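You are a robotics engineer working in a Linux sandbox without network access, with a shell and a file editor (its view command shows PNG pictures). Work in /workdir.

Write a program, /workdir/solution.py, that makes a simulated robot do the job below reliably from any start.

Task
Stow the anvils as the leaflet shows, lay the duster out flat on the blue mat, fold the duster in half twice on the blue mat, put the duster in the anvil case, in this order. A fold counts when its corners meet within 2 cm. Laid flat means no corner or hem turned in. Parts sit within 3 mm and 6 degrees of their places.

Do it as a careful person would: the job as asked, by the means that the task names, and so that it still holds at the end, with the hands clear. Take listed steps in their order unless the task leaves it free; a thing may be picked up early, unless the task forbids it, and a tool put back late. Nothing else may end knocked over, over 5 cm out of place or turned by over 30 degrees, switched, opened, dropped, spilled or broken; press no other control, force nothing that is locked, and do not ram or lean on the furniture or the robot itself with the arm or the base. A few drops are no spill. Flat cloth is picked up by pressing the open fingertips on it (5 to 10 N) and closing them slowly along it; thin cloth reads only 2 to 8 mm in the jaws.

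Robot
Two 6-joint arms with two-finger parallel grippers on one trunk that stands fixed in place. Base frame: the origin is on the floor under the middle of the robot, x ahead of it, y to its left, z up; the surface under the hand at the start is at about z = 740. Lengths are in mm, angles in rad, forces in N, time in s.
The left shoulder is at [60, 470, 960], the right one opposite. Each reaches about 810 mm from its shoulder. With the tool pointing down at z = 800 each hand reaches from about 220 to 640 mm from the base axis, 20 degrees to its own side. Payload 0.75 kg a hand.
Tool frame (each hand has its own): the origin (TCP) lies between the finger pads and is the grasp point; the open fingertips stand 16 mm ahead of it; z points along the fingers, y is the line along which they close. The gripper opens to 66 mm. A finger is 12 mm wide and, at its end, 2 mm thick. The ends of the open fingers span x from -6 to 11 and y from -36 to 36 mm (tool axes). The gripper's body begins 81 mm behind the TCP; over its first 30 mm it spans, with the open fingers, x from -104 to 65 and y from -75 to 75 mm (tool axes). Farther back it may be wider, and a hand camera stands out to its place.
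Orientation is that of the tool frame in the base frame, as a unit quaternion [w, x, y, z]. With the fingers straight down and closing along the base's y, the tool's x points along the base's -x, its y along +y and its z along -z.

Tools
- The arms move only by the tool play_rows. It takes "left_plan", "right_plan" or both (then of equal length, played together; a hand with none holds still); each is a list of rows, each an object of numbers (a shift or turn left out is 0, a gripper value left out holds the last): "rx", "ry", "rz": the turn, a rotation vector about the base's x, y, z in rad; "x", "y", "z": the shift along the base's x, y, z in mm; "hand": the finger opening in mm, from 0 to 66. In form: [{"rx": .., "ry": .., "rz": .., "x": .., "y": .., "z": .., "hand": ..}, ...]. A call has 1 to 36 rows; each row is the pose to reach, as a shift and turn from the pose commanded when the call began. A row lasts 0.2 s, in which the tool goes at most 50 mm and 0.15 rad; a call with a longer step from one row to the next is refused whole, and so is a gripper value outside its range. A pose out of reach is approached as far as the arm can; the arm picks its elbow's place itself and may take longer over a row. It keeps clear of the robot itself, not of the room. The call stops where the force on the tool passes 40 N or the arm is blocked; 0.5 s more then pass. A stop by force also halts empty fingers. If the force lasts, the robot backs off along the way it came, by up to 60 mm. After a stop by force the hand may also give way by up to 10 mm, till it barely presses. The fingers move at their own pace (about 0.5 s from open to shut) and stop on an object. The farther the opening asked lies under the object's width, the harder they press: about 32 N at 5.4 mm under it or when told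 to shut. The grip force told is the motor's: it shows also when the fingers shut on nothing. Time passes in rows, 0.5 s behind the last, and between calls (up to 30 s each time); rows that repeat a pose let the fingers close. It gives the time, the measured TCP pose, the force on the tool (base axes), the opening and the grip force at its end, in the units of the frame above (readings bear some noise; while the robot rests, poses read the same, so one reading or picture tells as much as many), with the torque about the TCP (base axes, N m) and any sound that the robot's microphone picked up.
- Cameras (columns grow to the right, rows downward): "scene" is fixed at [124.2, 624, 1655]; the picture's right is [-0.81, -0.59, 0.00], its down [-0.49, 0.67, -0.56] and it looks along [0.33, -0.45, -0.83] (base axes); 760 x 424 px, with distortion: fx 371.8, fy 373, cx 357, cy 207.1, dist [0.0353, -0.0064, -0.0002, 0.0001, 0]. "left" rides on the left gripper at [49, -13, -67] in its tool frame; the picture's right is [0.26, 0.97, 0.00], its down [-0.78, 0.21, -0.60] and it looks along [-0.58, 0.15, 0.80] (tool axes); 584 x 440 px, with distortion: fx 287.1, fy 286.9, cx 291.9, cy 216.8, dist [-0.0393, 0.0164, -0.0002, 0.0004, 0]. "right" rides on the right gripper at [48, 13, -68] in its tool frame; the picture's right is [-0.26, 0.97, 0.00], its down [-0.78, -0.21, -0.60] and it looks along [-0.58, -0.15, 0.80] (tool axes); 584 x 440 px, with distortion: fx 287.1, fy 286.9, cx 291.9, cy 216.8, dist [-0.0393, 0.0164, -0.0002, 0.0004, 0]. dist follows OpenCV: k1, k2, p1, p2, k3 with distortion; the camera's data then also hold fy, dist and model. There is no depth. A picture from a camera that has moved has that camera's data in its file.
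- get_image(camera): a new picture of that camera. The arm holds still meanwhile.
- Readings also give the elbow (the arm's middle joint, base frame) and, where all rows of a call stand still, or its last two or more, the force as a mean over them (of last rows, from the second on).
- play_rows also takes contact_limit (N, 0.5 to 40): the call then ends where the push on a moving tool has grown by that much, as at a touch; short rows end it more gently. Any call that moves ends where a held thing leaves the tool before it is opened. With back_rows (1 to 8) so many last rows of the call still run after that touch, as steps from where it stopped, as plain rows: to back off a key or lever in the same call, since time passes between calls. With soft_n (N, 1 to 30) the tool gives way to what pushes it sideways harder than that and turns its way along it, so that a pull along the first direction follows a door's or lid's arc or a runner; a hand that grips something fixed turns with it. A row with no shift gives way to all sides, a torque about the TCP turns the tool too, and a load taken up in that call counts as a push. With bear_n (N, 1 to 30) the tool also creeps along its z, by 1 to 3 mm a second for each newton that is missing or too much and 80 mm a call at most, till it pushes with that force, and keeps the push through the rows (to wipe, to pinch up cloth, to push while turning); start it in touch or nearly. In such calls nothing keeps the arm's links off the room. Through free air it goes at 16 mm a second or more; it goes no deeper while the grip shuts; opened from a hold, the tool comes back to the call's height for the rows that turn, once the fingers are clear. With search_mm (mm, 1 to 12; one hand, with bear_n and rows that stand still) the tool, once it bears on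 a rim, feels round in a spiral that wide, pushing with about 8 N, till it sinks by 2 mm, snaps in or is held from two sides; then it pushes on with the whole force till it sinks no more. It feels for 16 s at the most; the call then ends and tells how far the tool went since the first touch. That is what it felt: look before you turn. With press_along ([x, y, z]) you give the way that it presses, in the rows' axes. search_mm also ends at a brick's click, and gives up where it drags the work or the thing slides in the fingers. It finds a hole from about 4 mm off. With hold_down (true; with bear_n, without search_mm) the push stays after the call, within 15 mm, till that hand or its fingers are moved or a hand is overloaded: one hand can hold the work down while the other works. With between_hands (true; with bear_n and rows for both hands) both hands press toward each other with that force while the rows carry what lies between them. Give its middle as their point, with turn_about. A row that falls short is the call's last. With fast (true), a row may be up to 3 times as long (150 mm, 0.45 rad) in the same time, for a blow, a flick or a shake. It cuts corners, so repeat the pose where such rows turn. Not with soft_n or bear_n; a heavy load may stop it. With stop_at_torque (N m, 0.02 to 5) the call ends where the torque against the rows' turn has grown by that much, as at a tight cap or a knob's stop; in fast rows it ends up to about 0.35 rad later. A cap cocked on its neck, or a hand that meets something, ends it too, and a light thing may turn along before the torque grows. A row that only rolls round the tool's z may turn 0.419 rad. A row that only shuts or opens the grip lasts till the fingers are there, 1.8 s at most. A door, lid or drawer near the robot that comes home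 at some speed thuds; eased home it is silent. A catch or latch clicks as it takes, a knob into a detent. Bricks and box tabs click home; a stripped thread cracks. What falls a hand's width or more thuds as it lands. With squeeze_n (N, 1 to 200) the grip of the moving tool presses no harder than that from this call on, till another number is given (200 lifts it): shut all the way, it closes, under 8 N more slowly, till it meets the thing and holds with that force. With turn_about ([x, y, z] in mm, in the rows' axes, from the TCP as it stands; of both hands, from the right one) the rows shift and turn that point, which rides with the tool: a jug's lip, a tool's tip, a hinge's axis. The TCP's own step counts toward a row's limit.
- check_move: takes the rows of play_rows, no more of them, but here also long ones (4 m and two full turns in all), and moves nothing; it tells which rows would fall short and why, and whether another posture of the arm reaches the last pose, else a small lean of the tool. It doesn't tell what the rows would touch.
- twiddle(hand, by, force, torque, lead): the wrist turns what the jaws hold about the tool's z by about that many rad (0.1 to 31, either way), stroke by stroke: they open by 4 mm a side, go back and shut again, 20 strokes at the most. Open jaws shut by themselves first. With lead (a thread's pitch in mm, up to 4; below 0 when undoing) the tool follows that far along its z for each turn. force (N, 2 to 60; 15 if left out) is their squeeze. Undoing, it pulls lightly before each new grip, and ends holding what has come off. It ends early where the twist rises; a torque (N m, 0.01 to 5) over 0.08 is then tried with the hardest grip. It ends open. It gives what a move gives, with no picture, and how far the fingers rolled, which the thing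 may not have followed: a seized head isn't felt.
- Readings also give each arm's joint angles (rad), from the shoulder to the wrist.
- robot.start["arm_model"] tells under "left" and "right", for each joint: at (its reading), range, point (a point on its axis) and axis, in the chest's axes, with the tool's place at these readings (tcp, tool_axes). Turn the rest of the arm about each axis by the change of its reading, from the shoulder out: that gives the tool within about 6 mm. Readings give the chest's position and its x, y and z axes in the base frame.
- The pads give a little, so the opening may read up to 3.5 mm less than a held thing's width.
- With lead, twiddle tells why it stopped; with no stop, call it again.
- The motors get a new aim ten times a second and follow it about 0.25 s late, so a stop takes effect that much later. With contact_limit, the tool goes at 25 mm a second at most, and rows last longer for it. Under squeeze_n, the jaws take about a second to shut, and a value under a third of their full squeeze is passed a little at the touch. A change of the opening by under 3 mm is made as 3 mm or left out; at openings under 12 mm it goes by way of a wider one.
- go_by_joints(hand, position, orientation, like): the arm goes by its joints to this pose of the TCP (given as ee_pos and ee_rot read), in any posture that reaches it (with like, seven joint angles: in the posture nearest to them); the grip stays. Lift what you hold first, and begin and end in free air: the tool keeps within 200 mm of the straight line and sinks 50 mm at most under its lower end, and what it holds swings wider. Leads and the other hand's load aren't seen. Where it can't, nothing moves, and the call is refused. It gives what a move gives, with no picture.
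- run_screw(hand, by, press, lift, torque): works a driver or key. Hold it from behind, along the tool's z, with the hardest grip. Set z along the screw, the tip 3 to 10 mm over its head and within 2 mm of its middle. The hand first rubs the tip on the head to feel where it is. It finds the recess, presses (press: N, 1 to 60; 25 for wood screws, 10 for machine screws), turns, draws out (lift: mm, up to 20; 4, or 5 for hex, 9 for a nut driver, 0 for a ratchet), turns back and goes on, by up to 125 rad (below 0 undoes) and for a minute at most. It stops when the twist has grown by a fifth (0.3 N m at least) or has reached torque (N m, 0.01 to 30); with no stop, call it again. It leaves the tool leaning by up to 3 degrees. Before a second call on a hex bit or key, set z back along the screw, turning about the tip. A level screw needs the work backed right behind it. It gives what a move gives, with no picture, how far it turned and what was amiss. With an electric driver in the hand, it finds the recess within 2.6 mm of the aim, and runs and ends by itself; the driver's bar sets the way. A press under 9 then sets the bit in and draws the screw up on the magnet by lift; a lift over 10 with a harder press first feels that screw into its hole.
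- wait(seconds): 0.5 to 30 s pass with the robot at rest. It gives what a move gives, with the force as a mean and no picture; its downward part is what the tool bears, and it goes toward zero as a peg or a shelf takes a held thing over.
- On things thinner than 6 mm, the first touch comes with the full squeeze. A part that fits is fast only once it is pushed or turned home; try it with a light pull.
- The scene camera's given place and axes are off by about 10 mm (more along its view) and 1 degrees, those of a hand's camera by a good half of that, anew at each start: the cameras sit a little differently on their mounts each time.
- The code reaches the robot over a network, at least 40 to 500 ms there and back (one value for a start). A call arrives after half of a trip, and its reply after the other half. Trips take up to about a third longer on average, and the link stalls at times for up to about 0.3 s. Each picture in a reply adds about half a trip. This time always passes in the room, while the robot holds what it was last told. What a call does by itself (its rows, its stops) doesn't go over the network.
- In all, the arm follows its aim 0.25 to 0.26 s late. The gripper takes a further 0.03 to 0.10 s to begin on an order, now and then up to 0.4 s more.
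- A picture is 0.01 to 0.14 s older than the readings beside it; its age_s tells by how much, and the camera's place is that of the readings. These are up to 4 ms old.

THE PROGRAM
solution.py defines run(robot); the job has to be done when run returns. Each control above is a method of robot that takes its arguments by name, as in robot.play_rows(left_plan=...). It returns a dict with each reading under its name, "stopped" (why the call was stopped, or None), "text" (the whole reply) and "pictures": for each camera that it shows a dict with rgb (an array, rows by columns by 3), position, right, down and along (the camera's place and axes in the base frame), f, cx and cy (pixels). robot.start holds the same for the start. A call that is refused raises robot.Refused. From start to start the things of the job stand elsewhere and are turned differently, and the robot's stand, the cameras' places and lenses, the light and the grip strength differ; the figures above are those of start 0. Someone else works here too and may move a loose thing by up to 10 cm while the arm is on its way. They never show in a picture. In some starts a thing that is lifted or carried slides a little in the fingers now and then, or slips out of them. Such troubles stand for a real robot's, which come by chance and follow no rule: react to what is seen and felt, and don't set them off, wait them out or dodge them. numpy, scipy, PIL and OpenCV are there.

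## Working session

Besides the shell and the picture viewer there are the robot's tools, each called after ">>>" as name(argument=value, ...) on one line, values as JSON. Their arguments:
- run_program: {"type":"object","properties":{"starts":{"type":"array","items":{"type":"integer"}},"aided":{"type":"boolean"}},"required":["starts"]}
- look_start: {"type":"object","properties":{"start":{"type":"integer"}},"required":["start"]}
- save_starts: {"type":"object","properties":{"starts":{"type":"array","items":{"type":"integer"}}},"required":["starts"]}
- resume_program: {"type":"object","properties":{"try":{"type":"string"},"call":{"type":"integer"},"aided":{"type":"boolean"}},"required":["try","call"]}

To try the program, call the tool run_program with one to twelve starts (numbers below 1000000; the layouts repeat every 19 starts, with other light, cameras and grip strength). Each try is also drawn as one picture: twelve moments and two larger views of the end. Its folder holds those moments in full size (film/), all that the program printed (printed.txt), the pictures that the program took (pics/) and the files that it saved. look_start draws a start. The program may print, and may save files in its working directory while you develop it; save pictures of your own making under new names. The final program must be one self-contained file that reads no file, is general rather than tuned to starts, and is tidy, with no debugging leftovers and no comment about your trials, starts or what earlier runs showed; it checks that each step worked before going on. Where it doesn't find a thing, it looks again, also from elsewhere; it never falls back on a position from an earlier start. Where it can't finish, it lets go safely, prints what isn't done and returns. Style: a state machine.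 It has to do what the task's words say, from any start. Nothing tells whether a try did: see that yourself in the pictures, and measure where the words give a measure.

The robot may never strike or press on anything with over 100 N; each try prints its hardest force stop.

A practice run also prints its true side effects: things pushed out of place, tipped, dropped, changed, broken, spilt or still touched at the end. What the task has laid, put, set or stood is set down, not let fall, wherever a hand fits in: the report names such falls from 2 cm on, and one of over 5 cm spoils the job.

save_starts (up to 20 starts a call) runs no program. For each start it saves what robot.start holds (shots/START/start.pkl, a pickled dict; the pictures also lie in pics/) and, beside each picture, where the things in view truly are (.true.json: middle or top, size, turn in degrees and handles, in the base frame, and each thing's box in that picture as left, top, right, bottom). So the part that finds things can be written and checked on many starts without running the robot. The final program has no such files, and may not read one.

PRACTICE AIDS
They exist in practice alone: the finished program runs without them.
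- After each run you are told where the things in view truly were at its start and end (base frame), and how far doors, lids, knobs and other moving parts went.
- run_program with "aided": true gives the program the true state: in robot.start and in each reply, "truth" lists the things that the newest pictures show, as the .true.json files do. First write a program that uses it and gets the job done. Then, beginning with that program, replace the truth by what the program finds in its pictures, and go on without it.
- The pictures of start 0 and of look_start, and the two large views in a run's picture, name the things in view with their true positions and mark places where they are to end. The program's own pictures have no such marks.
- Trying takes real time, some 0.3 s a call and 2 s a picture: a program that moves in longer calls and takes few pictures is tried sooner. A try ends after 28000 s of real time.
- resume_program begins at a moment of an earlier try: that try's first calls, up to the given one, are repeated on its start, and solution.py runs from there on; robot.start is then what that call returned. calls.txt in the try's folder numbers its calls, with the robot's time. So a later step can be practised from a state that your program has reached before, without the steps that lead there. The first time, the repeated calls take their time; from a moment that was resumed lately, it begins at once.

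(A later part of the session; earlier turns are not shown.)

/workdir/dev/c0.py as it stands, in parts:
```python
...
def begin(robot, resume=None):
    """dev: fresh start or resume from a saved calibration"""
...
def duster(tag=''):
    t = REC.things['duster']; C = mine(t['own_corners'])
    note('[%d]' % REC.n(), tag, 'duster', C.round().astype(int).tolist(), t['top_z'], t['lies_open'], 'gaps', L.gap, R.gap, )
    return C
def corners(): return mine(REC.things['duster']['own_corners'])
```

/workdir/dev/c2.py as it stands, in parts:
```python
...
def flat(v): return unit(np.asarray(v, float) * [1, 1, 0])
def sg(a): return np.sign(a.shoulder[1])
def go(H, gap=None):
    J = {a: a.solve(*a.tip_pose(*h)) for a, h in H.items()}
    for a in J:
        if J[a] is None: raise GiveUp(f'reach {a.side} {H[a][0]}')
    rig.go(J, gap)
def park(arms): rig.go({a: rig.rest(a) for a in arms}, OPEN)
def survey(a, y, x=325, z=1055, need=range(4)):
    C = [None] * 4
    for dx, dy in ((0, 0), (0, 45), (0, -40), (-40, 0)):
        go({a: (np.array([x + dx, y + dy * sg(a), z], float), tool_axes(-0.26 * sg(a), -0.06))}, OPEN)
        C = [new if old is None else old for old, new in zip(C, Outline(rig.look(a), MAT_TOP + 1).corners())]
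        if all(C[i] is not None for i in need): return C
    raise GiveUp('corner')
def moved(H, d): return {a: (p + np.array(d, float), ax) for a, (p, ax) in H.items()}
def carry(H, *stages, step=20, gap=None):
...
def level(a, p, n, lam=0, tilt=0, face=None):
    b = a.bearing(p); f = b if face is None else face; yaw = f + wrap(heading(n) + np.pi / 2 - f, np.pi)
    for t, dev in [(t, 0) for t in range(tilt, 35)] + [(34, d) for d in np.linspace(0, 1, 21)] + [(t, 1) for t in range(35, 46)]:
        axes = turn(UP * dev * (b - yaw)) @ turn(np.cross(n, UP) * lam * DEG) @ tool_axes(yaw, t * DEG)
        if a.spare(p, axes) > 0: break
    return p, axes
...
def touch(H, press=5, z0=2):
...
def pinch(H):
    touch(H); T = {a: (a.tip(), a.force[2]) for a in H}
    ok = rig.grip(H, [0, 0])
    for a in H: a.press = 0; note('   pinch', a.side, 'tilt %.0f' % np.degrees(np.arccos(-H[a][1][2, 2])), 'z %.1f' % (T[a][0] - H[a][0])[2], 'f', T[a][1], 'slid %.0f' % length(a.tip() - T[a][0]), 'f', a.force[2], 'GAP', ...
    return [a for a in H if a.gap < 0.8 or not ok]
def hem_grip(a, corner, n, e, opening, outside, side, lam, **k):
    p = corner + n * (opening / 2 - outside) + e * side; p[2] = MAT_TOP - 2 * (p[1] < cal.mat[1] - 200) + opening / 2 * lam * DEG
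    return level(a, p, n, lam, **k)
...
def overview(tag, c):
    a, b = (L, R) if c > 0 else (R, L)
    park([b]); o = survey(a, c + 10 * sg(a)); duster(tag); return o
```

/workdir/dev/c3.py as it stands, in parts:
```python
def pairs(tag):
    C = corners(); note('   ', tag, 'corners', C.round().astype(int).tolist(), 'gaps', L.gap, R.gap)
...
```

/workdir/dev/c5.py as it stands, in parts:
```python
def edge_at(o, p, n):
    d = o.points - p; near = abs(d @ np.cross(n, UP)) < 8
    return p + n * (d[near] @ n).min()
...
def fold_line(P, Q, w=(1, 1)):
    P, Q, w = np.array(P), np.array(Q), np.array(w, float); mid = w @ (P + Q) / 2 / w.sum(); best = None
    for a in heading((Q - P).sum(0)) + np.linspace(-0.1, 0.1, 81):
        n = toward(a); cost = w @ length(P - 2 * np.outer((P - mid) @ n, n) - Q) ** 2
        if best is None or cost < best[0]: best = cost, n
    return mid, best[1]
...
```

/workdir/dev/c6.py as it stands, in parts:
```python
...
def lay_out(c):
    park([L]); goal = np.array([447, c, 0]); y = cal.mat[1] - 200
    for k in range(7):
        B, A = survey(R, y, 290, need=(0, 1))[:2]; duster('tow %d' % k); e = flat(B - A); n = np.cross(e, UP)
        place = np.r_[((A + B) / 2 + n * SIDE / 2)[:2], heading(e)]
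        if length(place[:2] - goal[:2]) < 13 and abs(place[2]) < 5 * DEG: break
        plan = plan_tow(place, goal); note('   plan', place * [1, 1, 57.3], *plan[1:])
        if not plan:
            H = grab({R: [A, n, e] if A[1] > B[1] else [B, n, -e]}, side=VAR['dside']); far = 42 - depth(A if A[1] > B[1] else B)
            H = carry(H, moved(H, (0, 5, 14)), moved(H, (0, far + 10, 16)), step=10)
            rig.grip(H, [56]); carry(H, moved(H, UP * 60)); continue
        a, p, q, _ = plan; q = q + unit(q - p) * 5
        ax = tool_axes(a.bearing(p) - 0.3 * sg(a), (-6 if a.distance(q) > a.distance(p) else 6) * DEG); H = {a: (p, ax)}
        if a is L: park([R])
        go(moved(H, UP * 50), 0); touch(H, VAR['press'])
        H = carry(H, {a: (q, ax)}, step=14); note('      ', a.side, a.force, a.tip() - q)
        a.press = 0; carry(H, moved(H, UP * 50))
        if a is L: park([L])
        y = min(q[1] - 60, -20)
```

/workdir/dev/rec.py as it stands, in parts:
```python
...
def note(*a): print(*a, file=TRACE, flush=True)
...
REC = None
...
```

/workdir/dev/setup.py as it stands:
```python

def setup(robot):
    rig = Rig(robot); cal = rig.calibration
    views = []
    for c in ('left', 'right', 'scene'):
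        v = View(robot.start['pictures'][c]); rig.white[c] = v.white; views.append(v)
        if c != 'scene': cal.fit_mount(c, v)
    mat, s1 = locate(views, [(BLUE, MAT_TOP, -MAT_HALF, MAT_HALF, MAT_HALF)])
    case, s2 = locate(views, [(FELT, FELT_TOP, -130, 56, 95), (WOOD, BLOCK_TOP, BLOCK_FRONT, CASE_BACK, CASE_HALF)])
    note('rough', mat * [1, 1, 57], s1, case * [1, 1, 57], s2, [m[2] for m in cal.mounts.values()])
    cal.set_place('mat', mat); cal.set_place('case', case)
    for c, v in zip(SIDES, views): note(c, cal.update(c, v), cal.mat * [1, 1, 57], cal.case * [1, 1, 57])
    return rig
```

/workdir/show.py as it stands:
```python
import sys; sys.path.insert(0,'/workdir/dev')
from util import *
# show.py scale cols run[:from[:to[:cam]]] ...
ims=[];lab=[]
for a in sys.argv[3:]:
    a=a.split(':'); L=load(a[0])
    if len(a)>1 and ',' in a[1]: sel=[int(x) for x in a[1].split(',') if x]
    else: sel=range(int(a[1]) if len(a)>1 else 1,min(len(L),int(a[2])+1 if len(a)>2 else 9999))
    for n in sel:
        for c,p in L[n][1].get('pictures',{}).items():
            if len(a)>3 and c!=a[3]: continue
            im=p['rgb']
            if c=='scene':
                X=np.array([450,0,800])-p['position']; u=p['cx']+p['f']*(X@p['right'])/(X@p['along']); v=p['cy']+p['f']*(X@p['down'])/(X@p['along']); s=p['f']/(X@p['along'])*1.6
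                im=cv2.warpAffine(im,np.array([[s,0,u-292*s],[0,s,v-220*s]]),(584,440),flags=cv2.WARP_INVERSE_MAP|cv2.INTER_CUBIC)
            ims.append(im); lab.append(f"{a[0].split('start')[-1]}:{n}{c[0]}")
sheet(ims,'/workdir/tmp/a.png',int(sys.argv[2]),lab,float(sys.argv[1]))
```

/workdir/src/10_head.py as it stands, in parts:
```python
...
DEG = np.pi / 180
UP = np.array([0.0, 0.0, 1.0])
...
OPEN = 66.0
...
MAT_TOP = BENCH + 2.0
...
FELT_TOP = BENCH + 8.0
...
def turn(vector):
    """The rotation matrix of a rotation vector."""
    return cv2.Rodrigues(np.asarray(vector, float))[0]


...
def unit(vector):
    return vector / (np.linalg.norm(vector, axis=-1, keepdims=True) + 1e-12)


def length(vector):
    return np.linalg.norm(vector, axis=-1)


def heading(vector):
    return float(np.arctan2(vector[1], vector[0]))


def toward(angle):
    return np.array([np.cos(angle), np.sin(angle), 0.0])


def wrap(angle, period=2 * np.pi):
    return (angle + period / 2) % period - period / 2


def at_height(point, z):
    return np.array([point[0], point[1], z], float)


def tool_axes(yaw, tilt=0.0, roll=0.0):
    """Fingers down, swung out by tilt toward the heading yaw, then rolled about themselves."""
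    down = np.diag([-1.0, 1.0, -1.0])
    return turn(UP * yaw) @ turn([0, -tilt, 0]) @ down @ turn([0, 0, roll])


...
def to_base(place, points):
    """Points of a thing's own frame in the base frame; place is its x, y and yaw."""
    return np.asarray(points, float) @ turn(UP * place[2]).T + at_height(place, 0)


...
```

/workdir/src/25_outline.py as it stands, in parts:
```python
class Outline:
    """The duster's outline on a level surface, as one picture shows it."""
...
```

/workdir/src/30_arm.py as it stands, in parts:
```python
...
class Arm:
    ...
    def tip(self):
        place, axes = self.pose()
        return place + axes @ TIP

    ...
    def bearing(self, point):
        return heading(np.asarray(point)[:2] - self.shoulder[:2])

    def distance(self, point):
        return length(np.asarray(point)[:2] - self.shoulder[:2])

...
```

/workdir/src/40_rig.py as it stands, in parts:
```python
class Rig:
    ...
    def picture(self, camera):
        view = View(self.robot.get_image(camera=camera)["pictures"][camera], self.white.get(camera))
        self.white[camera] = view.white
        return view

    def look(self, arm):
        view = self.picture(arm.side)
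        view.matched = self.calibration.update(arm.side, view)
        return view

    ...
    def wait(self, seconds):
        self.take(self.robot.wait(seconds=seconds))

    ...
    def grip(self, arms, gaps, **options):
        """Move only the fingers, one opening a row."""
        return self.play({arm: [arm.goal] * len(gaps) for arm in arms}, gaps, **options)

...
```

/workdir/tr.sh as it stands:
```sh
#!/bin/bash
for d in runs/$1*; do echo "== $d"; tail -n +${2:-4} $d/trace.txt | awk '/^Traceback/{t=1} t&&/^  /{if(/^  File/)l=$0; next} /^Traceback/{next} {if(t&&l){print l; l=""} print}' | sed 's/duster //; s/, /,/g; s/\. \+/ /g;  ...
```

```bash
cd /workdir; ./tr.sh 028 5; python top.py 380 1 4 028:flat,fold_1,fold_2,in_case
```

```text
== runs/028_start1
[13] tow 0 [[355,-473,668],[635,-476,688],[618,-237,741],[337,-259,741]] 745.0 0.86 gaps 66.1 66.1
 plan [487.4 -389.9 3.9]
 File "solution.py",line 1174,in lay_out
KeyError: 'dside'

== runs/028_start17
[13] tow 0 [[322,-471,713],[594,-466,644],[666,-283,741],[392,-219,744]] 745.0 0.86 gaps 65.9 65.9
 plan [495.4 -389 -13.4]
 File "solution.py",line 1174,in lay_out
KeyError: 'dside'

== runs/028_start3
[13] tow 0 [[466,-398,723],[723,-289,742],[613,-28,743],[356,-141,741]] 744.0 1.0 gaps 66.1 66.1
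 plan [539.6 -215.1 23.2] [450.9 -107.8 742 ] [407.4 209.2 742 ] (0,8,-39,-1)
 left [7.6 -6.3 -5.2] [-4.2 -0.9 -3.1]
[22] tow 1 [[280,-105,743],[555,-131,744],[587,151,743],[308,178,743]] 744.0 1.0 gaps 65.5 66.1
 plan [432.6 22.6 -6.1] [490.6 134.6 742 ] [493 194.5 742 ] (0,24,46,0)
 left [9.8 -9.6 -1.5] [-6 -8.2 -2.4]
[32] tow 2 [[308,-76,743],[564,-73,744],[586,210,743],[304,208,743]] 767.0 1.0 gaps 65.8 66.1
[35] flat [[308,-76,743],[564,-73,744],[586,210,743],[304,208,743]] 767.0 1.0 gaps 65.8 66.1
 pinch right tilt 9 z 2.5 f 10.4 slid 3 f 8.1 GAP 2.4
 pinch left tilt 23 z -0.5 f 9.2 slid 1 f 7.9 GAP 2.4
 hanging 45 corners [[307,-11,758],[585,-28,776],[590,-22,766],[312,-10,762]] gaps 2.4 2.4
 MISS [-6 -11 0] [-1 7 2]
[52] fold 1 [[307,-19,743],[587,10,746],[588,3,744],[313,-8,743]] 763.0 0.48 gaps 65.5 65.5
 hem look 55
 pinch right tilt 22 z 4.2 f 11.6 slid 4 f 9.4 GAP 6.3
 pinch left tilt 20 z -0.7 f 9.8 slid 1 f 9.8 GAP 2.1
 pinched corners [[322,-21,743],[573,-4,745],[579,-11,744],[321,-10,743]] gaps 2.1 6.3
 hanging 63 corners [[475,-29,767],[497,-29,775],[488,-27,757],[480,-21,762]] gaps 1.8 3.1
 MISS [-14.1 -15.9 0 ] [13 -5.1 3 ] [16 -4.1 2 ] max 32
[69] fold 2 [[446,-39,743],[473,-28,746],[476,-27,745],[460,-23,743]] 776.0 0.28 gaps 65.8 66.1
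 pinch left tilt 5 z -4.0 f 8.7 slid 3 f 9.9 GAP 3.1
 pinched corners [[446,-39,744],[447,-25,749],[470,-24,745],[457,-21,743]] gaps 3.1 66.1
 hanging 78 corners [[442,-33,834],[475,-13,838],[473,-28,819],[463,-25,834]] gaps 3.1 66.1
 down corners [[521,320,750],[536,350,752],[555,351,749],[535,343,750]] gaps 3.1 66.1
[85] in case [[521,320,750],[538,349,751],[556,351,749],[536,343,750]] 775.0 0.29 gaps 66.1 66.1
 max 47
== runs/028_start8
[13] tow 0 [[447,-573,667],[715,-553,742],[634,-281,743],[366,-367,741]] 745.0 0.96 gaps 66.0 66.0
 plan [540.4 -459.4 17.2] [563.2 -312.6 742 ] [535.9 -124.6 742 ] (0,8,65,27)
 right [10.5 3.9 6.2] [11.2 -12.3 2.5]
[19] tow 1 [[503,-481,741],[746,-343,742],[613,-94,743],[367,-231,743]] 745.0 1.0 gaps 66.0 66.0
 plan [559.5 -287.1 29.2] [442.2 -218 742 ] [378 23.6 742 ] (0,24,-69,0)
 right [-7.6 -14.3 4.2] [5.2 -3.4 2.3]
[25] tow 2 [[314,-235,743],[569,-247,744],[590,36,743],[310,49,743]] 757.0 1.0 gaps 66.0 65.6
[30] flat [[314,-234,743],[569,-247,744],[590,36,743],[310,50,743]] 757.0 1.0 gaps 66.0 65.6
 [36] CLOSE {'left platform': 8}
 pinch left tilt 34 z 5.5 f 10.5 slid 3 f 8.9 GAP 4.4
 pinch right tilt 16 z 2.9 f 11.8 slid 3 f 11.0 GAP 2.4
 hanging 39 corners [[296,-134,781],[575,-151,759],[583,-150,759],[305,-134,773]] gaps 2.4 2.4
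 [40] CLOSE {'left platform': 10}
 MISS [-8 -4.1 2 ] [-6.9 -11.1 0 ]
[45] fold 1 [[300,-142,745],[582,-143,743],[589,-132,743],[308,-138,743]] 767.0 0.51 gaps 66.0 65.6
 hem look 48
 pinch right tilt 22 z 2.9 f 10.1 slid 4 f 10.2 GAP 4.0
 pinch left tilt 20 z 5.1 f 8.3 slid 2 f 5.5 GAP 5.2
 pinched corners [[314,-143,745],[573,-145,743],[575,-139,743],[321,-140,743]] gaps 5.2 4.0
 hanging 53 corners [[463,-151,760],[496,-163,781],[484,-148,760],[463,-143,763]] gaps 2.4 3.2
 MISS [-12.9 -14.1 0 ] [20.2 -14.8 12 ] [13.1 -7.9 12 ] max 35
[59] fold 2 [[442,-154,743],[475,-155,755],[468,-148,755],[455,-140,743]] 774.0 0.25 gaps 65.6 65.6
 pinch left tilt 16 z 3.1 f 10.3 slid 4 f 7.8 GAP 8.8
 pinched corners [[444,-154,743],[462,-155,757],[466,-148,756],[455,-140,743]] gaps 8.8 65.6
 hanging 66 corners [[431,-146,818],[454,-155,835],[493,-61,743],[452,-83,743]] gaps 8.0 65.6
 down corners [[472,185,750],[527,144,749],[574,111,749],[534,200,756]] gaps 8.0 65.6
[73] in case [[472,186,750],[530,142,749],[573,110,749],[534,199,755]] 796.0 0.28 gaps 65.6 65.6
 max 126
```

View /workdir/tmp/a.png

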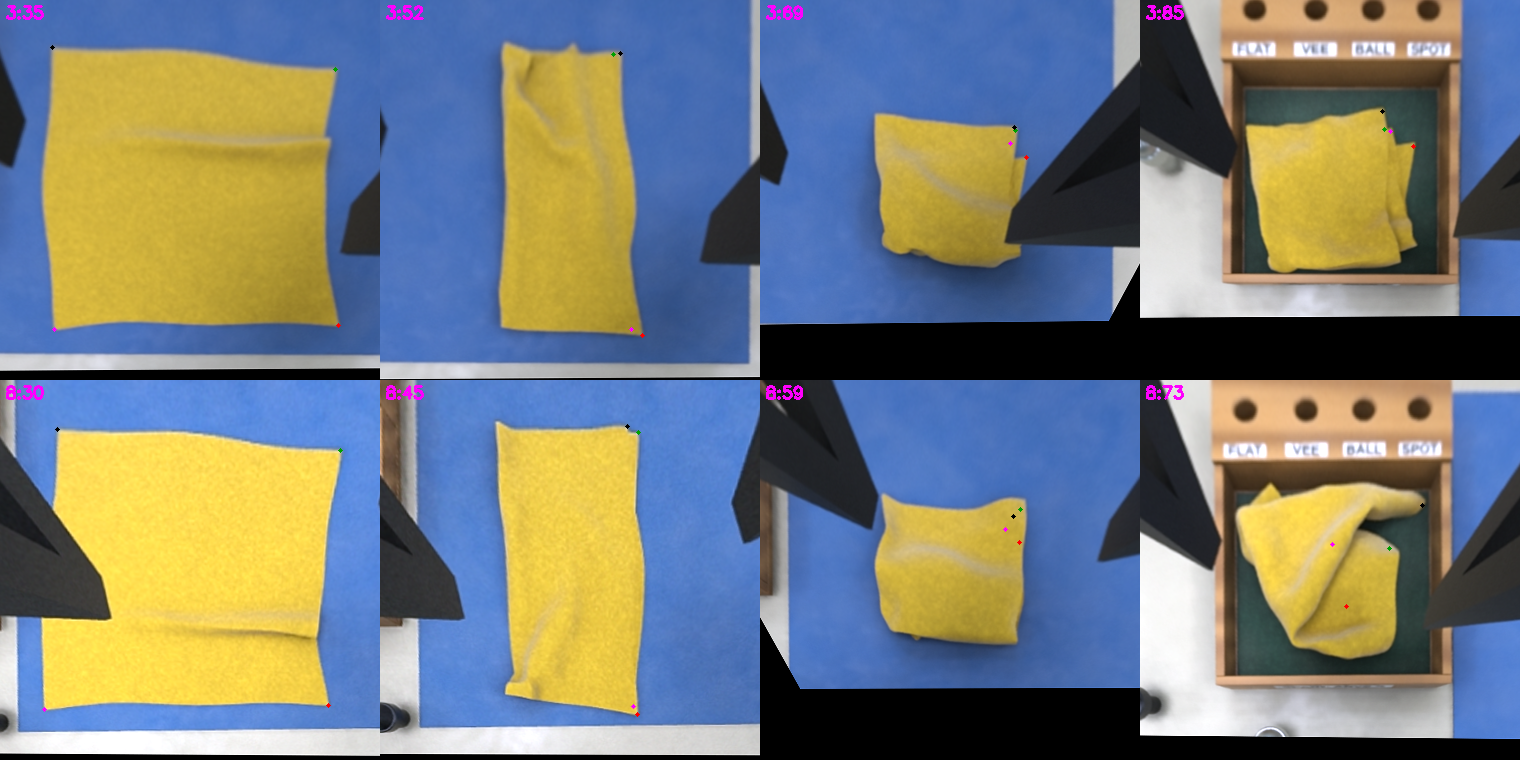

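```bash
cd /workdir; cat > dev/c7.py <<'EOF'
def stroke(a, p, q, step=10):
    ax = tool_axes(a.bearing(p) - 0.3 * sg(a), (-6 if a.distance(q) > a.distance(p) else 6) * DEG); H = {a: (p, ax)}
    go(moved(H, UP * 50), 0); touch(H, VAR['press'])
    H = carry(H, {a: (q + unit(q - p) * 5, ax)}, step=step); note('      stroke', a.side, p, q - p, a.force, a.tip() - q)
    a.press = 0; carry(H, moved(H, UP * 50))
def smooth(c):
    for k in range(4):
        C = overview('flat', c); lack = [281 - length(C[i] - C[i - 1]) for i in range(4)]; i = int(np.argmax(lack)); note('   lack', np.array(lack))
        if lack[i] < 6 or k == 3: return C
        opts = []
        for j, o in ((i, i - 1), (i - 1, i)):
            p = at_height(C[j] + 30 * unit(C[j - 2] - C[j]), MAT_TOP); q = p + flat(C[j] - C[o]) * (lack[i] + 3)
            for a in (L, R):
                if a.distance(p) < 700 and a.distance(q) < max(620, a.distance(p)): opts.append((length(C[j] - C[j - 2]) + 0.01 * a.distance(p), a, p, q))
        stroke(*min(opts, key=lambda o: o[0])[1:], step=5)
def drape(H, end, way):
    a, b = H; mid = (H[a][0] + H[b][0]) / 2; T = turn(UP * wrap(heading(way) + np.pi / 2 - heading(H[a][0] - H[b][0]), np.pi))
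    def at(d, z, lean=0): return {a: (at_height(end + way * d + T @ (p - mid), MAT_TOP + z), turn(np.cross(UP, way) * lean * VAR['lean'] * DEG) @ T @ ax) for a, (p, ax) in H.items()}
    G = carry(H, moved(H, UP * 140), at(-165, 146)); rig.wait(1); pairs('hanging %d' % REC.n())
    G = carry(G, at(-135, 116), at(-85, 72), at(-35, 30, 0.6), at(0, 9, 1), step=12); pairs('down')
    rig.grip(G, [40]); return carry(G, moved(G, UP * 60 + way * 30 * VAR['lean'] / 25))
def fold_once(c):
    FL, NL, NR, FR = smooth(c); near, far = (R, L) if c > 0 else (L, R)
    mid, n = fold_line([FR, NR], [FL, NL]); e = np.cross(n, UP); o = VAR['o1']
    H = {near: level(near, at_height(mid - 122 * e, MAT_TOP), n, 0, tilt=8, face=0), far: level(far, at_height(mid + 124 * e, MAT_TOP), n, 0, face=0)}
    go(moved(H, UP * 60), o); pinch(H)
    drape(H, np.array([445, 0.8 * c + 58, 0]), toward(np.pi / 2)); C = corners(); note('   MISS', C[0] - C[3], C[1] - C[2])
def fold_twice(c):
    FL, NL, NR, FR = overview('fold 1', c); o = Outline(rig.look(L if c > 0 else R), MAT_TOP + 2); o2 = VAR['o2']
    mid, n = fold_line([NR, NL], [FR, FL], (2, 1)); e = np.cross(UP, n)
    hem = edge_at(o, mid, e); crease = edge_at(o, mid, -e)
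    def grips(): return {R: level(R, at_height(hem + VAR['in'] * e, MAT_TOP), n, 0, tilt=22, face=np.pi / 2), L: level(L, at_height(crease - 13 * e, MAT_TOP + 1), n, 0, tilt=-20, face=np.pi / 2)}
    go(moved(grips(), UP * 40), o2); hem = edge_at(Outline(rig.look(R), MAT_TOP + 1), hem, e); note('   hem look', REC.n())
    H = grips(); pinch(H); pairs('pinched')
    drape(H, np.array([345, mid[1], 0]), toward(np.pi)); C = corners(); note('   MISS', *(C[:3] - C[3]), 'max %.0f' % cdist(C, C).max())
    park([L]); go({R: (np.array([370, mid[1] - 130, 770.]), tool_axes(1.3, 58 * DEG))}, OPEN); rig.look(R); note('   side look', REC.n())
def transfer(c):
    park([R]); FL, NL, NR, FR = survey(L, c + 20, 330, 930, ()); duster('fold 2')
    e = flat(NL + FL - NR - FR); n = np.cross(e, UP); op, out, lam = VAR['tr']; d = unit(n - e)
    H = {L: hem_grip(L, NL, d, e, op, out, 0, lam, tilt=0, face=0.7)}; go(moved(H, UP * 50), op); rig.look(L); pinch(H); rig.look(L); pairs('pinched %d' % REC.n())
    ax = tool_axes(np.pi / 4 + cal.case[2]); dd = toward(-np.pi / 4)
    def at(s, z): return {L: (to_base(cal.case, np.array([-36, 0, FELT_TOP + z]) + s * dd), ax)}
    H = carry(H, moved(H, UP * 70 + d * 30), moved(H, UP * 170 + d * 90), moved(H, UP * 245 + d * 100)); rig.picture('scene'); pairs('hanging %d' % REC.n())
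    H = carry(H, at(105, 240)); rig.wait(1)
    H = carry(H, at(108, 195), at(85, 160), at(30, 105), at(-40, 45), at(-85, 11), step=12); pairs('down')
    rig.grip(H, [26]); carry(H, moved(H, UP * 70)); survey(L, cal.case[1], 400, 930, ()); C = duster('in case'); note('   max %.0f' % cdist(C, C).max())
EOF
cat > dev/e16.py <<'EOF'
def main(robot):
    global VAR
    begin(robot, globals().get('RESUME')); yc = cal.mat[1]; c = np.sign(yc) * np.clip(abs(yc), 60, 90)
    VAR = {'press': 3, 'o1': 36, 'in': 9, 'o2': 38, 'tr': (44, 4, 3), 'dside': 30, 'lean': 0}; note(VAR)
    lay_out(c); fold_once(c); fold_twice(c); transfer(c)
EOF
sed -i 's/step=14); note/step=10); note/' dev/c6.py
./mk.sh dev/setup.py dev/c0.py dev/c2.py dev/c3.py dev/c5.py dev/c6.py dev/c7.py dev/e16.py
```

```text
(no output)
```

>>> run_program(starts=[1,17,3,8], aided=true)

```text
start 1: the program ran to its end; ended at 144 s after 79 calls; force stops 3, the hardest at 40 N; side effects: none; picture: runs/029_start1/film.png
truly, at the start (base frame, mm): flat anvil middle [389.0, 484.0, 760.0], turned -168.0 degrees; vee anvil middle [293.0, 381.0, 763.0], turned -87.0 degrees; ball anvil middle [297.0, 320.0, 765.0], turned -93.0 degrees; spot anvil middle [302.0, 257.0, 767.0], turned 33.0 degrees; duster middle [490.0, -375.0, 734.0], its own corners [[356.0, -469.0, 668.0], [636.0, -471.0, 688.0], [619.0, -232.0, 741.0], [338.0, -255.0, 741.0]], 86% lying open; blue mat top [485.0, -25.0, 742.0], turned -90.0 degrees; anvil case top [488.0, 295.0, 748.0], turned -90.0 degrees; anvil case middle [525.0, 295.0, 760.0], turned -90.0 degrees; brass test panel middle [697.0, 630.0, 810.0], turned -90.0 degrees; red terminal nut middle [620.0, 645.0, 751.0], turned 90.0 degrees
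truly, at the end (base frame, mm): flat anvil middle [389.0, 484.0, 760.0], turned -168.0 degrees; vee anvil middle [293.0, 381.0, 763.0], turned -87.0 degrees; ball anvil middle [297.0, 320.0, 765.0], turned -93.0 degrees; spot anvil middle [302.0, 257.0, 767.0], turned 33.0 degrees; duster middle [520.0, -326.0, 742.0], its own corners [[429.0, -490.0, 704.0], [694.0, -417.0, 742.0], [604.0, -155.0, 745.0], [350.0, -237.0, 741.0]], 98% lying open; blue mat top [485.0, -25.0, 742.0], turned -90.0 degrees; anvil case top [488.0, 295.0, 748.0], turned -90.0 degrees; anvil case middle [525.0, 295.0, 760.0], turned -90.0 degrees
eUp('corner')
<run_path>.GiveUp: corner

start 17: the program ran to its end; ended at 124 s after 57 calls; force stops 0; side effects: ac cloth is still touched; picture: runs/029_start17/film.png
truly, at the start (base frame, mm): flat anvil middle [307.0, 267.0, 760.0], turned -108.0 degrees; vee anvil middle [317.0, 395.0, 763.0], turned 34.0 degrees; ball anvil middle [460.0, 499.0, 765.0], turned -53.0 degrees; spot anvil middle [298.0, 194.0, 767.0], turned 86.0 degrees; duster middle [494.0, -379.0, 733.0], its own corners [[318.0, -471.0, 713.0], [590.0, -468.0, 644.0], [664.0, -286.0, 741.0], [390.0, -219.0, 744.0]], 86% lying open; blue mat top [485.0, -25.0, 742.0], turned -90.0 degrees; anvil case top [488.0, 295.0, 748.0], turned -90.0 degrees; anvil case middle [525.0, 295.0, 760.0], turned -90.0 degrees
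truly, at the end (base frame, mm): flat anvil middle [307.0, 267.0, 760.0], turned -108.0 degrees; vee anvil middle [317.0, 395.0, 763.0], turned 34.0 degrees; ball anvil middle [460.0, 499.0, 765.0], turned -53.0 degrees; spot anvil middle [298.0, 194.0, 767.0], turned 86.0 degrees; duster middle [443.0, -87.0, 758.0], its own corners [[301.0, -152.0, 743.0], [580.0, -143.0, 746.0], [582.0, -137.0, 744.0], [303.0, -134.0, 743.0]], 36% lying open; blue mat top [485.0, -25.0, 742.0], turned -90.0 degrees; anvil case top [488.0, 295.0, 748.0], turned -90.0 degrees; leaflet middle [847.0, 65.0, 873.0], turned -94.0 degrees; anvil case middle [525.0, 295.0, 760.0], turned -90.0 degrees
^^^^^^^^^^
<run_path>.GiveUp: arms meet

start 3: the program ran to its end; ended at 168 s after 69 calls; force stops 0; side effects: none; picture: runs/029_start3/film.png
truly, at the start (base frame, mm): flat anvil middle [303.0, 350.0, 760.0], turned -96.0 degrees; vee anvil middle [337.0, 555.0, 763.0], turned -157.0 degrees; ball anvil middle [510.0, 568.0, 765.0], turned 74.0 degrees; spot anvil middle [321.0, 433.0, 767.0], turned -15.0 degrees; duster middle [546.0, -207.0, 741.0], its own corners [[472.0, -396.0, 723.0], [729.0, -286.0, 742.0], [618.0, -25.0, 743.0], [361.0, -139.0, 741.0]], 100% lying open; blue mat top [485.0, 75.0, 742.0], turned -90.0 degrees; anvil case top [488.0, 395.0, 748.0], turned -90.0 degrees; anvil case middle [525.0, 395.0, 760.0], turned -90.0 degrees
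truly, at the end (base frame, mm): flat anvil middle [303.0, 350.0, 760.0], turned -96.0 degrees; vee anvil middle [337.0, 555.0, 763.0], turned -157.0 degrees; ball anvil middle [510.0, 568.0, 765.0], turned 74.0 degrees; spot anvil middle [321.0, 433.0, 767.0], turned -15.0 degrees; duster middle [411.0, 38.0, 752.0], its own corners [[482.0, -28.0, 743.0], [480.0, -17.0, 750.0], [480.0, -26.0, 747.0], [472.0, -28.0, 745.0]], 26% lying open; blue mat top [485.0, 75.0, 742.0], turned -90.0 degrees; anvil case top [488.0, 395.0, 748.0], turned -90.0 degrees; anvil case middle [525.0, 395.0, 760.0], turned -90.0 degrees
d type(s) for -: 'float' and 'NoneType'

start 8: the program ran to its end; ended at 211 s after 87 calls; force stops 0; side effects: none; picture: runs/029_start8/film.png
truly, at the start (base frame, mm): flat anvil middle [300.0, 152.0, 760.0], turned -82.0 degrees; vee anvil middle [372.0, 379.0, 763.0], turned -30.0 degrees; ball anvil middle [335.0, 251.0, 765.0], turned 136.0 degrees; spot anvil middle [295.0, 94.0, 767.0], turned 74.0 degrees; duster middle [537.0, -457.0, 738.0], its own corners [[441.0, -576.0, 667.0], [709.0, -558.0, 742.0], [630.0, -286.0, 743.0], [361.0, -370.0, 741.0]], 96% lying open; blue mat top [485.0, -125.0, 742.0], turned -90.0 degrees; anvil case top [488.0, 195.0, 748.0], turned -90.0 degrees; anvil case middle [525.0, 195.0, 760.0], turned -90.0 degrees
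truly, at the end (base frame, mm): flat anvil middle [300.0, 152.0, 760.0], turned -82.0 degrees; vee anvil middle [372.0, 379.0, 763.0], turned -30.0 degrees; ball anvil middle [335.0, 251.0, 765.0], turned 136.0 degrees; duster middle [457.0, 200.0, 758.0], its own corners [[492.0, 100.0, 749.0], [520.0, 153.0, 762.0], [527.0, 150.0, 756.0], [508.0, 116.0, 749.0]], 29% lying open; blue mat top [485.0, -125.0, 742.0], turned -90.0 degrees; anvil case top [488.0, 195.0, 748.0], turned -90.0 degrees; anvil case middle [525.0, 195.0, 760.0], turned -90.0 degrees
```

```bash
cd /workdir; ./tr.sh 029 5; python top.py 380 1 4 029:flat,fold_1,fold_2,in_case
```

```text
== runs/029_start1
[13] tow 0 [[357,-473,668],[637,-475,688],[620,-236,741],[339,-259,741]] 745.0 0.86 gaps 66.1 66.1
 plan [488.9 -389.4 4 ]
 look 15 right [-0.7 -2.4 2 ] None
 pinch right tilt 2 z -0.3 f 7.9 slid 2 f 5.5 GAP 2.3
[22] tow 1 [[430,-495,705],[695,-421,742],[605,-159,745],[351,-241,741]] 765.0 0.97 gaps 66.1 66.1
 plan [522.5 -337.3 16.9] [446.3 -220.9 742 ] [417.8 -2.7 742 ] (0,8,-39,1)
 right [1.8 0.9 1.2] [-2.6 -0.5 1.2]
[30] tow 2 [[429,-494,704],[694,-421,742],[605,-159,745],[351,-241,741]] 763.0 0.98 gaps 66.1 65.7
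 plan [520.6 -338.4 16.2] [445.7 -221.1 742 ] [417.7 -2.9 742 ] (0,8,-39,0)
 right [2.9 1 -1.2] [7.8 -8.7 1.4]
[38] tow 3 [[429,-494,704],[694,-421,742],[605,-159,745],[351,-241,741]] 763.0 0.98 gaps 66.1 65.7
 plan [521.4 -337.8 16.6] [445.9 -221 742 ] [417.7 -2.8 742 ] (0,8,-39,1)
 [41] play_rows stopped in row 23 (right hand): the force on the tool passed its limit at 40 N (the readings are from after the stop); the commanded pose is now the measu
 right [0.1 0.7 0.5] [15.2 -32.9 2.4]
[47] tow 4 [[429,-494,704],[694,-421,742],[605,-159,745],[351,-241,741]] 763.0 0.98 gaps 66.1 66.1
 plan [521.5 -337.2 16.6] [445.8 -220.5 742 ] [417.6 -2.3 742 ] (0,8,-39,1)
 [51] play_rows stopped in row 23 (right hand): the force on the tool passed its limit at 40 N (the readings are from after the stop); the commanded pose is now the measu
 right [-4.8 -4.9 0.4] [16.4 -36.8 2.3]
[57] tow 5 [[429,-494,704],[694,-421,742],[605,-159,745],[351,-241,741]] 763.0 0.98 gaps 66.1 65.7
 plan [521.4 -337.4 16.6] [445.8 -220.6 742 ] [417.7 -2.4 742 ] (0,8,-39,1)
 [60] play_rows stopped in row 22 (right hand): the force on the tool passed its limit at 40 N (the readings are from after the stop); the commanded pose is now the measu
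 right [4.8 6.4 1.2] [17.3 -47.1 2.1]
[66] tow 6 [[429,-494,704],[694,-421,742],[605,-159,745],[351,-241,741]] 763.0 0.98 gaps 66.1 65.7
 plan [521.1 -337.6 16.5] [445.6 -220.8 742 ] [417.6 -2.6 742 ] (0,8,-39,1)
 right [4.2 4 1.5] [0.9 -2.9 1.5]
 File "solution.py",line 965,in survey
<run_path>.GiveUp: corner

== runs/029_start17
[13] tow 0 [[322,-471,713],[594,-466,644],[666,-284,741],[392,-219,744]] 745.0 0.86 gaps 65.9 65.9
 plan [495.8 -389 -13.1]
 pinch right tilt 2 z 2.2 f 8.0 slid 2 f 9.5 GAP 3.9
[22] tow 1 [[287,-431,741],[547,-472,669],[655,-273,741],[395,-172,746]] 747.0 0.98 gaps 65.9 65.9
 plan [474 -354.4 -21.7] [487 -215.9 742 ] [431.6 -13.4 742 ] (0,8,-39,-9)
 right [-10.5 -14.5 2.7] [2.4 0.3 3 ]
[28] tow 2 [[294,-272,741],[568,-313,742],[614,-33,743],[337,5,746]] 747.0 1.0 gaps 65.9 65.9
 plan [455.1 -153.7 -8.5] [472.5 -37.5 742 ] [446.6 59.1 742 ] (0,24,0,0)
 left [11 -13.4 -2.4] [-2.3 -4.5 3.5]
[36] tow 3 [[306,-208,743],[580,-206,744],[587,77,743],[307,73,746]] 747.0 1.0 gaps 65.9 65.9
[39] flat [[306,-208,743],[580,-206,744],[587,77,743],[307,73,746]] 747.0 1.0 gaps 65.9 65.9
 lack [-1.3 2.2 -2.8 7.6]
 stroke right [559.3 -183.8 742 ] [10.6 0.1 0 ] [-11.5 -4.5 9.1] [1.7 4.1 2.3]
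[47] flat [[310,-210,743],[591,-201,744],[587,78,743],[307,72,746]] 747.0 1.0 gaps 65.9 65.9
 lack [3.4 1.3 -3.1 -0.9]
 pinch left tilt 9 z 2.6 f 8.1 slid 2 f 6.2 GAP 2.3
 pinch right tilt 28 z 4.3 f 8.7 slid 2 f 8.4 GAP 2.0
 hanging 56 corners [[300,-171,760],[581,-165,761],[583,-162,759],[305,-155,767]] gaps 2.3 2.0
 [57] CLOSE {'arms': 4}
 [57] play_rows ['left hand out of reach,approached as far as the arm can: row 11 (row 11: the arm would meet the other arm; short by 6.0 mm and 0.017 rad)']
 File "solution.py",line 857,in call
<run_path>.GiveUp: arms meet

== runs/029_start3
[13] tow 0 [[467,-398,723],[724,-288,742],[613,-27,743],[356,-141,741]] 744.0 1.0 gaps 66.1 66.1
 plan [539.5 -214.6 23.4] [450.4 -107.7 742 ] [407.4 209.4 742 ] (0,8,-39,-1)
 left [7.9 -6.6 -0.3] [-2.5 -0.9 -2 ]
[22] tow 1 [[274,-68,743],[548,-95,744],[583,186,743],[304,215,743]] 744.0 1.0 gaps 65.5 66.1
 plan [427.7 59.7 -6.2] [548.9 86.8 742 ] [567 116.7 742 ] (3,24,-40,0)
 left [-10.3 4.8 4.8] [-8.9 -10.8 -0.6]
[31] tow 2 [[293,-66,743],[574,-72,744],[585,208,743],[304,212,743]] 745.0 1.0 gaps 65.8 66.1
[34] flat [[294,-66,743],[575,-72,744],[586,208,743],[305,212,743]] 745.0 1.0 gaps 65.8 66.1
 lack [3.6 1.1 2.9 -0 ]
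 pinch right tilt 13 z 3.7 f 8.4 slid 3 f 5.2 GAP 2.4
 pinch left tilt 22 z -0.0 f 9.8 slid 1 f 8.6 GAP 2.1
 hanging 44 corners [[311,-49,761],[582,-87,780],[588,-65,765],[310,-46,764]] gaps 2.1 2.4
 down corners [[305,-15,744],[586,-8,746],[591,-12,744],[310,-5,743]] gaps 2.1 2.4
 MISS [-5 -10 0] [-5 4 2]
[51] fold 1 [[305,-15,743],[586,-8,746],[591,-12,744],[310,-5,743]] 758.0 0.53 gaps 66.1 65.5
 hem look 54
 pinch right tilt 22 z 4.2 f 8.1 slid 2 f 4.7 GAP 2.4
 pinch left tilt 20 z -0.9 f 8.1 slid 2 f 9.7 GAP 1.8
 pinched corners [[324,-23,744],[576,4,746],[576,-10,744],[323,-15,743]] gaps 1.8 2.4
 hanging 60 corners [[502,-37,760],[518,-24,771],[510,-26,757],[503,-35,760]] gaps 1.8 2.4
 down corners [[477,-30,743],[471,-16,751],[472,-25,747],[466,-28,745]] gaps 1.8 2.4
 MISS [10 -0 -2] [8 11 5] [8 2 2] max 14
 side look 66
[69] fold 2 [[477,-30,743],[475,-19,750],[475,-28,747],[467,-30,745]] 771.0 0.26 gaps 65.8 66.1
 File "solution.py",line 1223,in transfer
TypeError: unsupported operand type(s) for -: 'float' and 'NoneType'

== runs/029_start8
[13] tow 0 [[446,-572,667],[714,-554,742],[634,-282,743],[366,-367,741]] 745.0 0.96 gaps 66.0 66.0
 plan [540.6 -460.1 16.9] [564.2 -313.4 742 ] [536.8 -125.4 742 ] (0,8,65,27)
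 right [8.1 3.3 7.1] [7.9 -9.3 1.4]
[19] tow 1 [[504,-480,741],[746,-340,742],[611,-92,743],[367,-232,743]] 745.0 1.0 gaps 66.0 66.0
 plan [558.5 -286.2 29.5] [440.9 -217.7 742 ] [379.1 24.5 742 ] (0,24,-69,-1)
 right [-9.8 -16.1 2.2] [0.2 1.9 2.5]
[25] tow 2 [[300,-232,743],[575,-254,744],[600,29,743],[321,51,743]] 744.0 1.0 gaps 66.0 65.6
[30] flat [[300,-231,743],[575,-253,744],[600,29,743],[321,51,743]] 744.0 1.0 gaps 66.0 65.6
 lack [-0.7 2 -2 6.8]
 stroke right [323.4 -211.5 742 ] [-9.7 0.8 0 ] [7.8 2.9 -1.7] [0.7 -1.3 1.9]
[40] flat [[293,-230,743],[574,-253,744],[600,29,743],[321,51,743]] 744.0 1.0 gaps 66.0 66.0
 lack [-0.6 2.3 -0.7 -0.7]
 pinch left tilt 25 z 4.3 f 9.7 slid 2 f 7.8 GAP 2.8
 pinch right tilt 14 z 2.2 f 9.0 slid 2 f 7.7 GAP 2.8
 hanging 48 corners [[306,-176,754],[588,-186,762],[589,-183,759],[308,-173,760]] gaps 2.8 2.4
 down corners [[304,-142,744],[586,-138,746],[588,-136,744],[307,-135,743]] gaps 2.8 2.4
 MISS [-2.9 -8 1 ] [-2 -3 2]
[54] fold 1 [[304,-143,744],[586,-139,746],[588,-136,744],[307,-135,743]] 756.0 0.52 gaps 65.6 65.6
 hem look 57
 pinch right tilt 22 z 2.5 f 9.1 slid 4 f 10.4 GAP 3.2
 pinch left tilt 20 z 4.0 f 8.6 slid 5 f 6.6 GAP 3.2
 pinched corners [[314,-146,745],[579,-124,746],[575,-137,743],[321,-141,743]] gaps 3.2 3.2
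 hanging 63 corners [[496,-169,763],[522,-149,763],[522,-155,761],[498,-165,763]] gaps 2.0 2.4
 down corners [[469,-167,743],[475,-138,753],[473,-148,747],[467,-156,745]] gaps 2.0 2.4
 MISS [1.1 -8 -2 ] [9.9 19.1 4 ] [7.9 8.1 1 ] max 29
 side look 69
[72] fold 2 [[469,-167,743],[478,-140,749],[476,-151,746],[468,-159,745]] 771.0 0.27 gaps 66.0 65.6
 pinch left tilt 3 z 2.4 f 8.0 slid 2 f 10.0 GAP 4.0
 pinched 78 corners [[467,-161,743],[470,-112,761],[470,-126,751],[468,-143,744]] gaps 4.0 65.6
 hanging 80 corners [[396,-139,839],[451,-169,878],[452,-169,862],[410,-154,844]] gaps 3.2 65.6
 down corners [[497,107,749],[523,162,771],[531,159,766],[514,127,750]] gaps 3.2 65.6
[87] in case [[497,104,749],[525,157,762],[532,154,756],[513,120,749]] 782.0 0.29 gaps 66.0 65.6
 max 61
```

View /workdir/tmp/a.png

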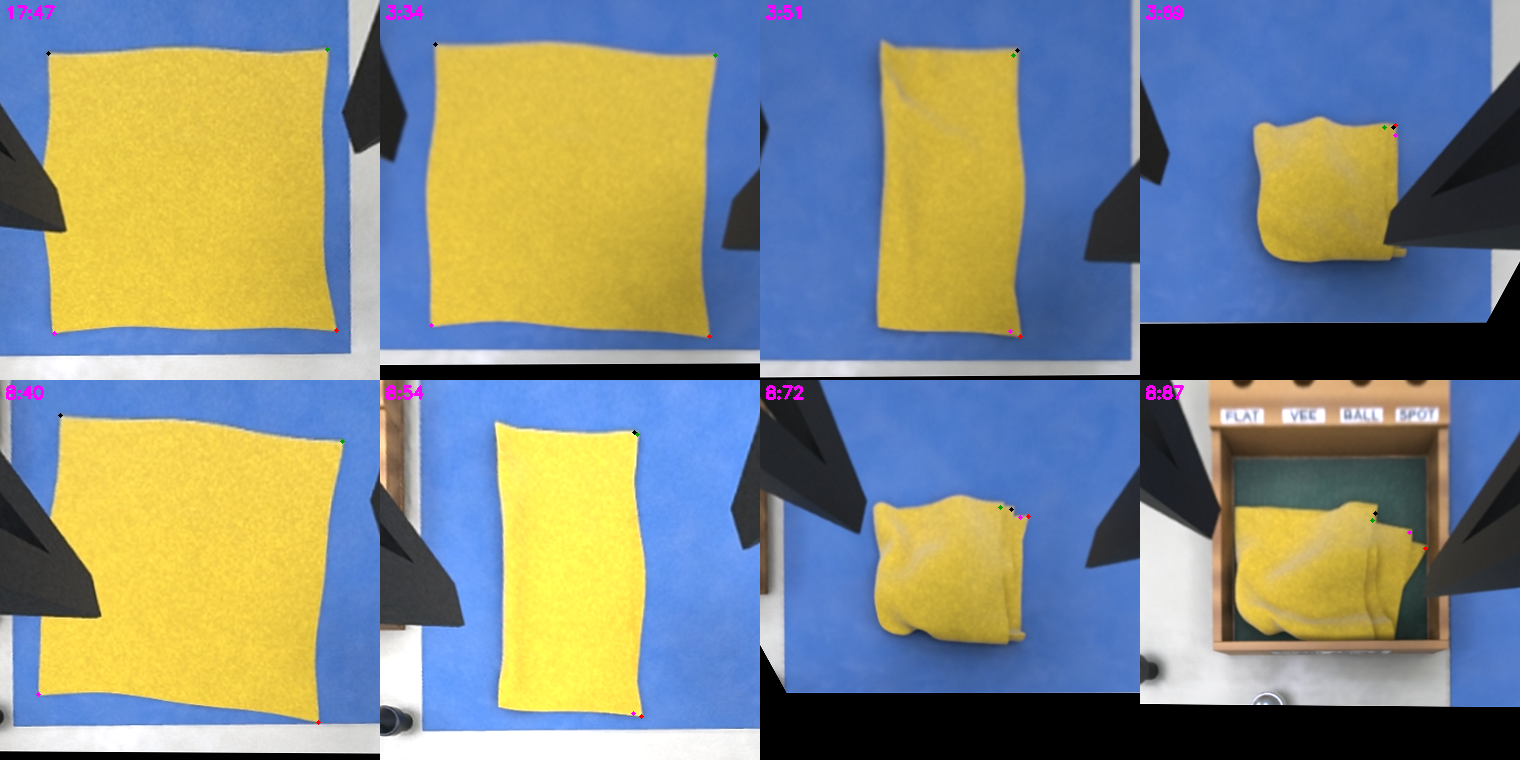

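```bash
cd /workdir; python show.py 0.9 3 029_start3:54,66 029_start8:57,69,78,80 029_start1:22,
```

```text
(no output)
```

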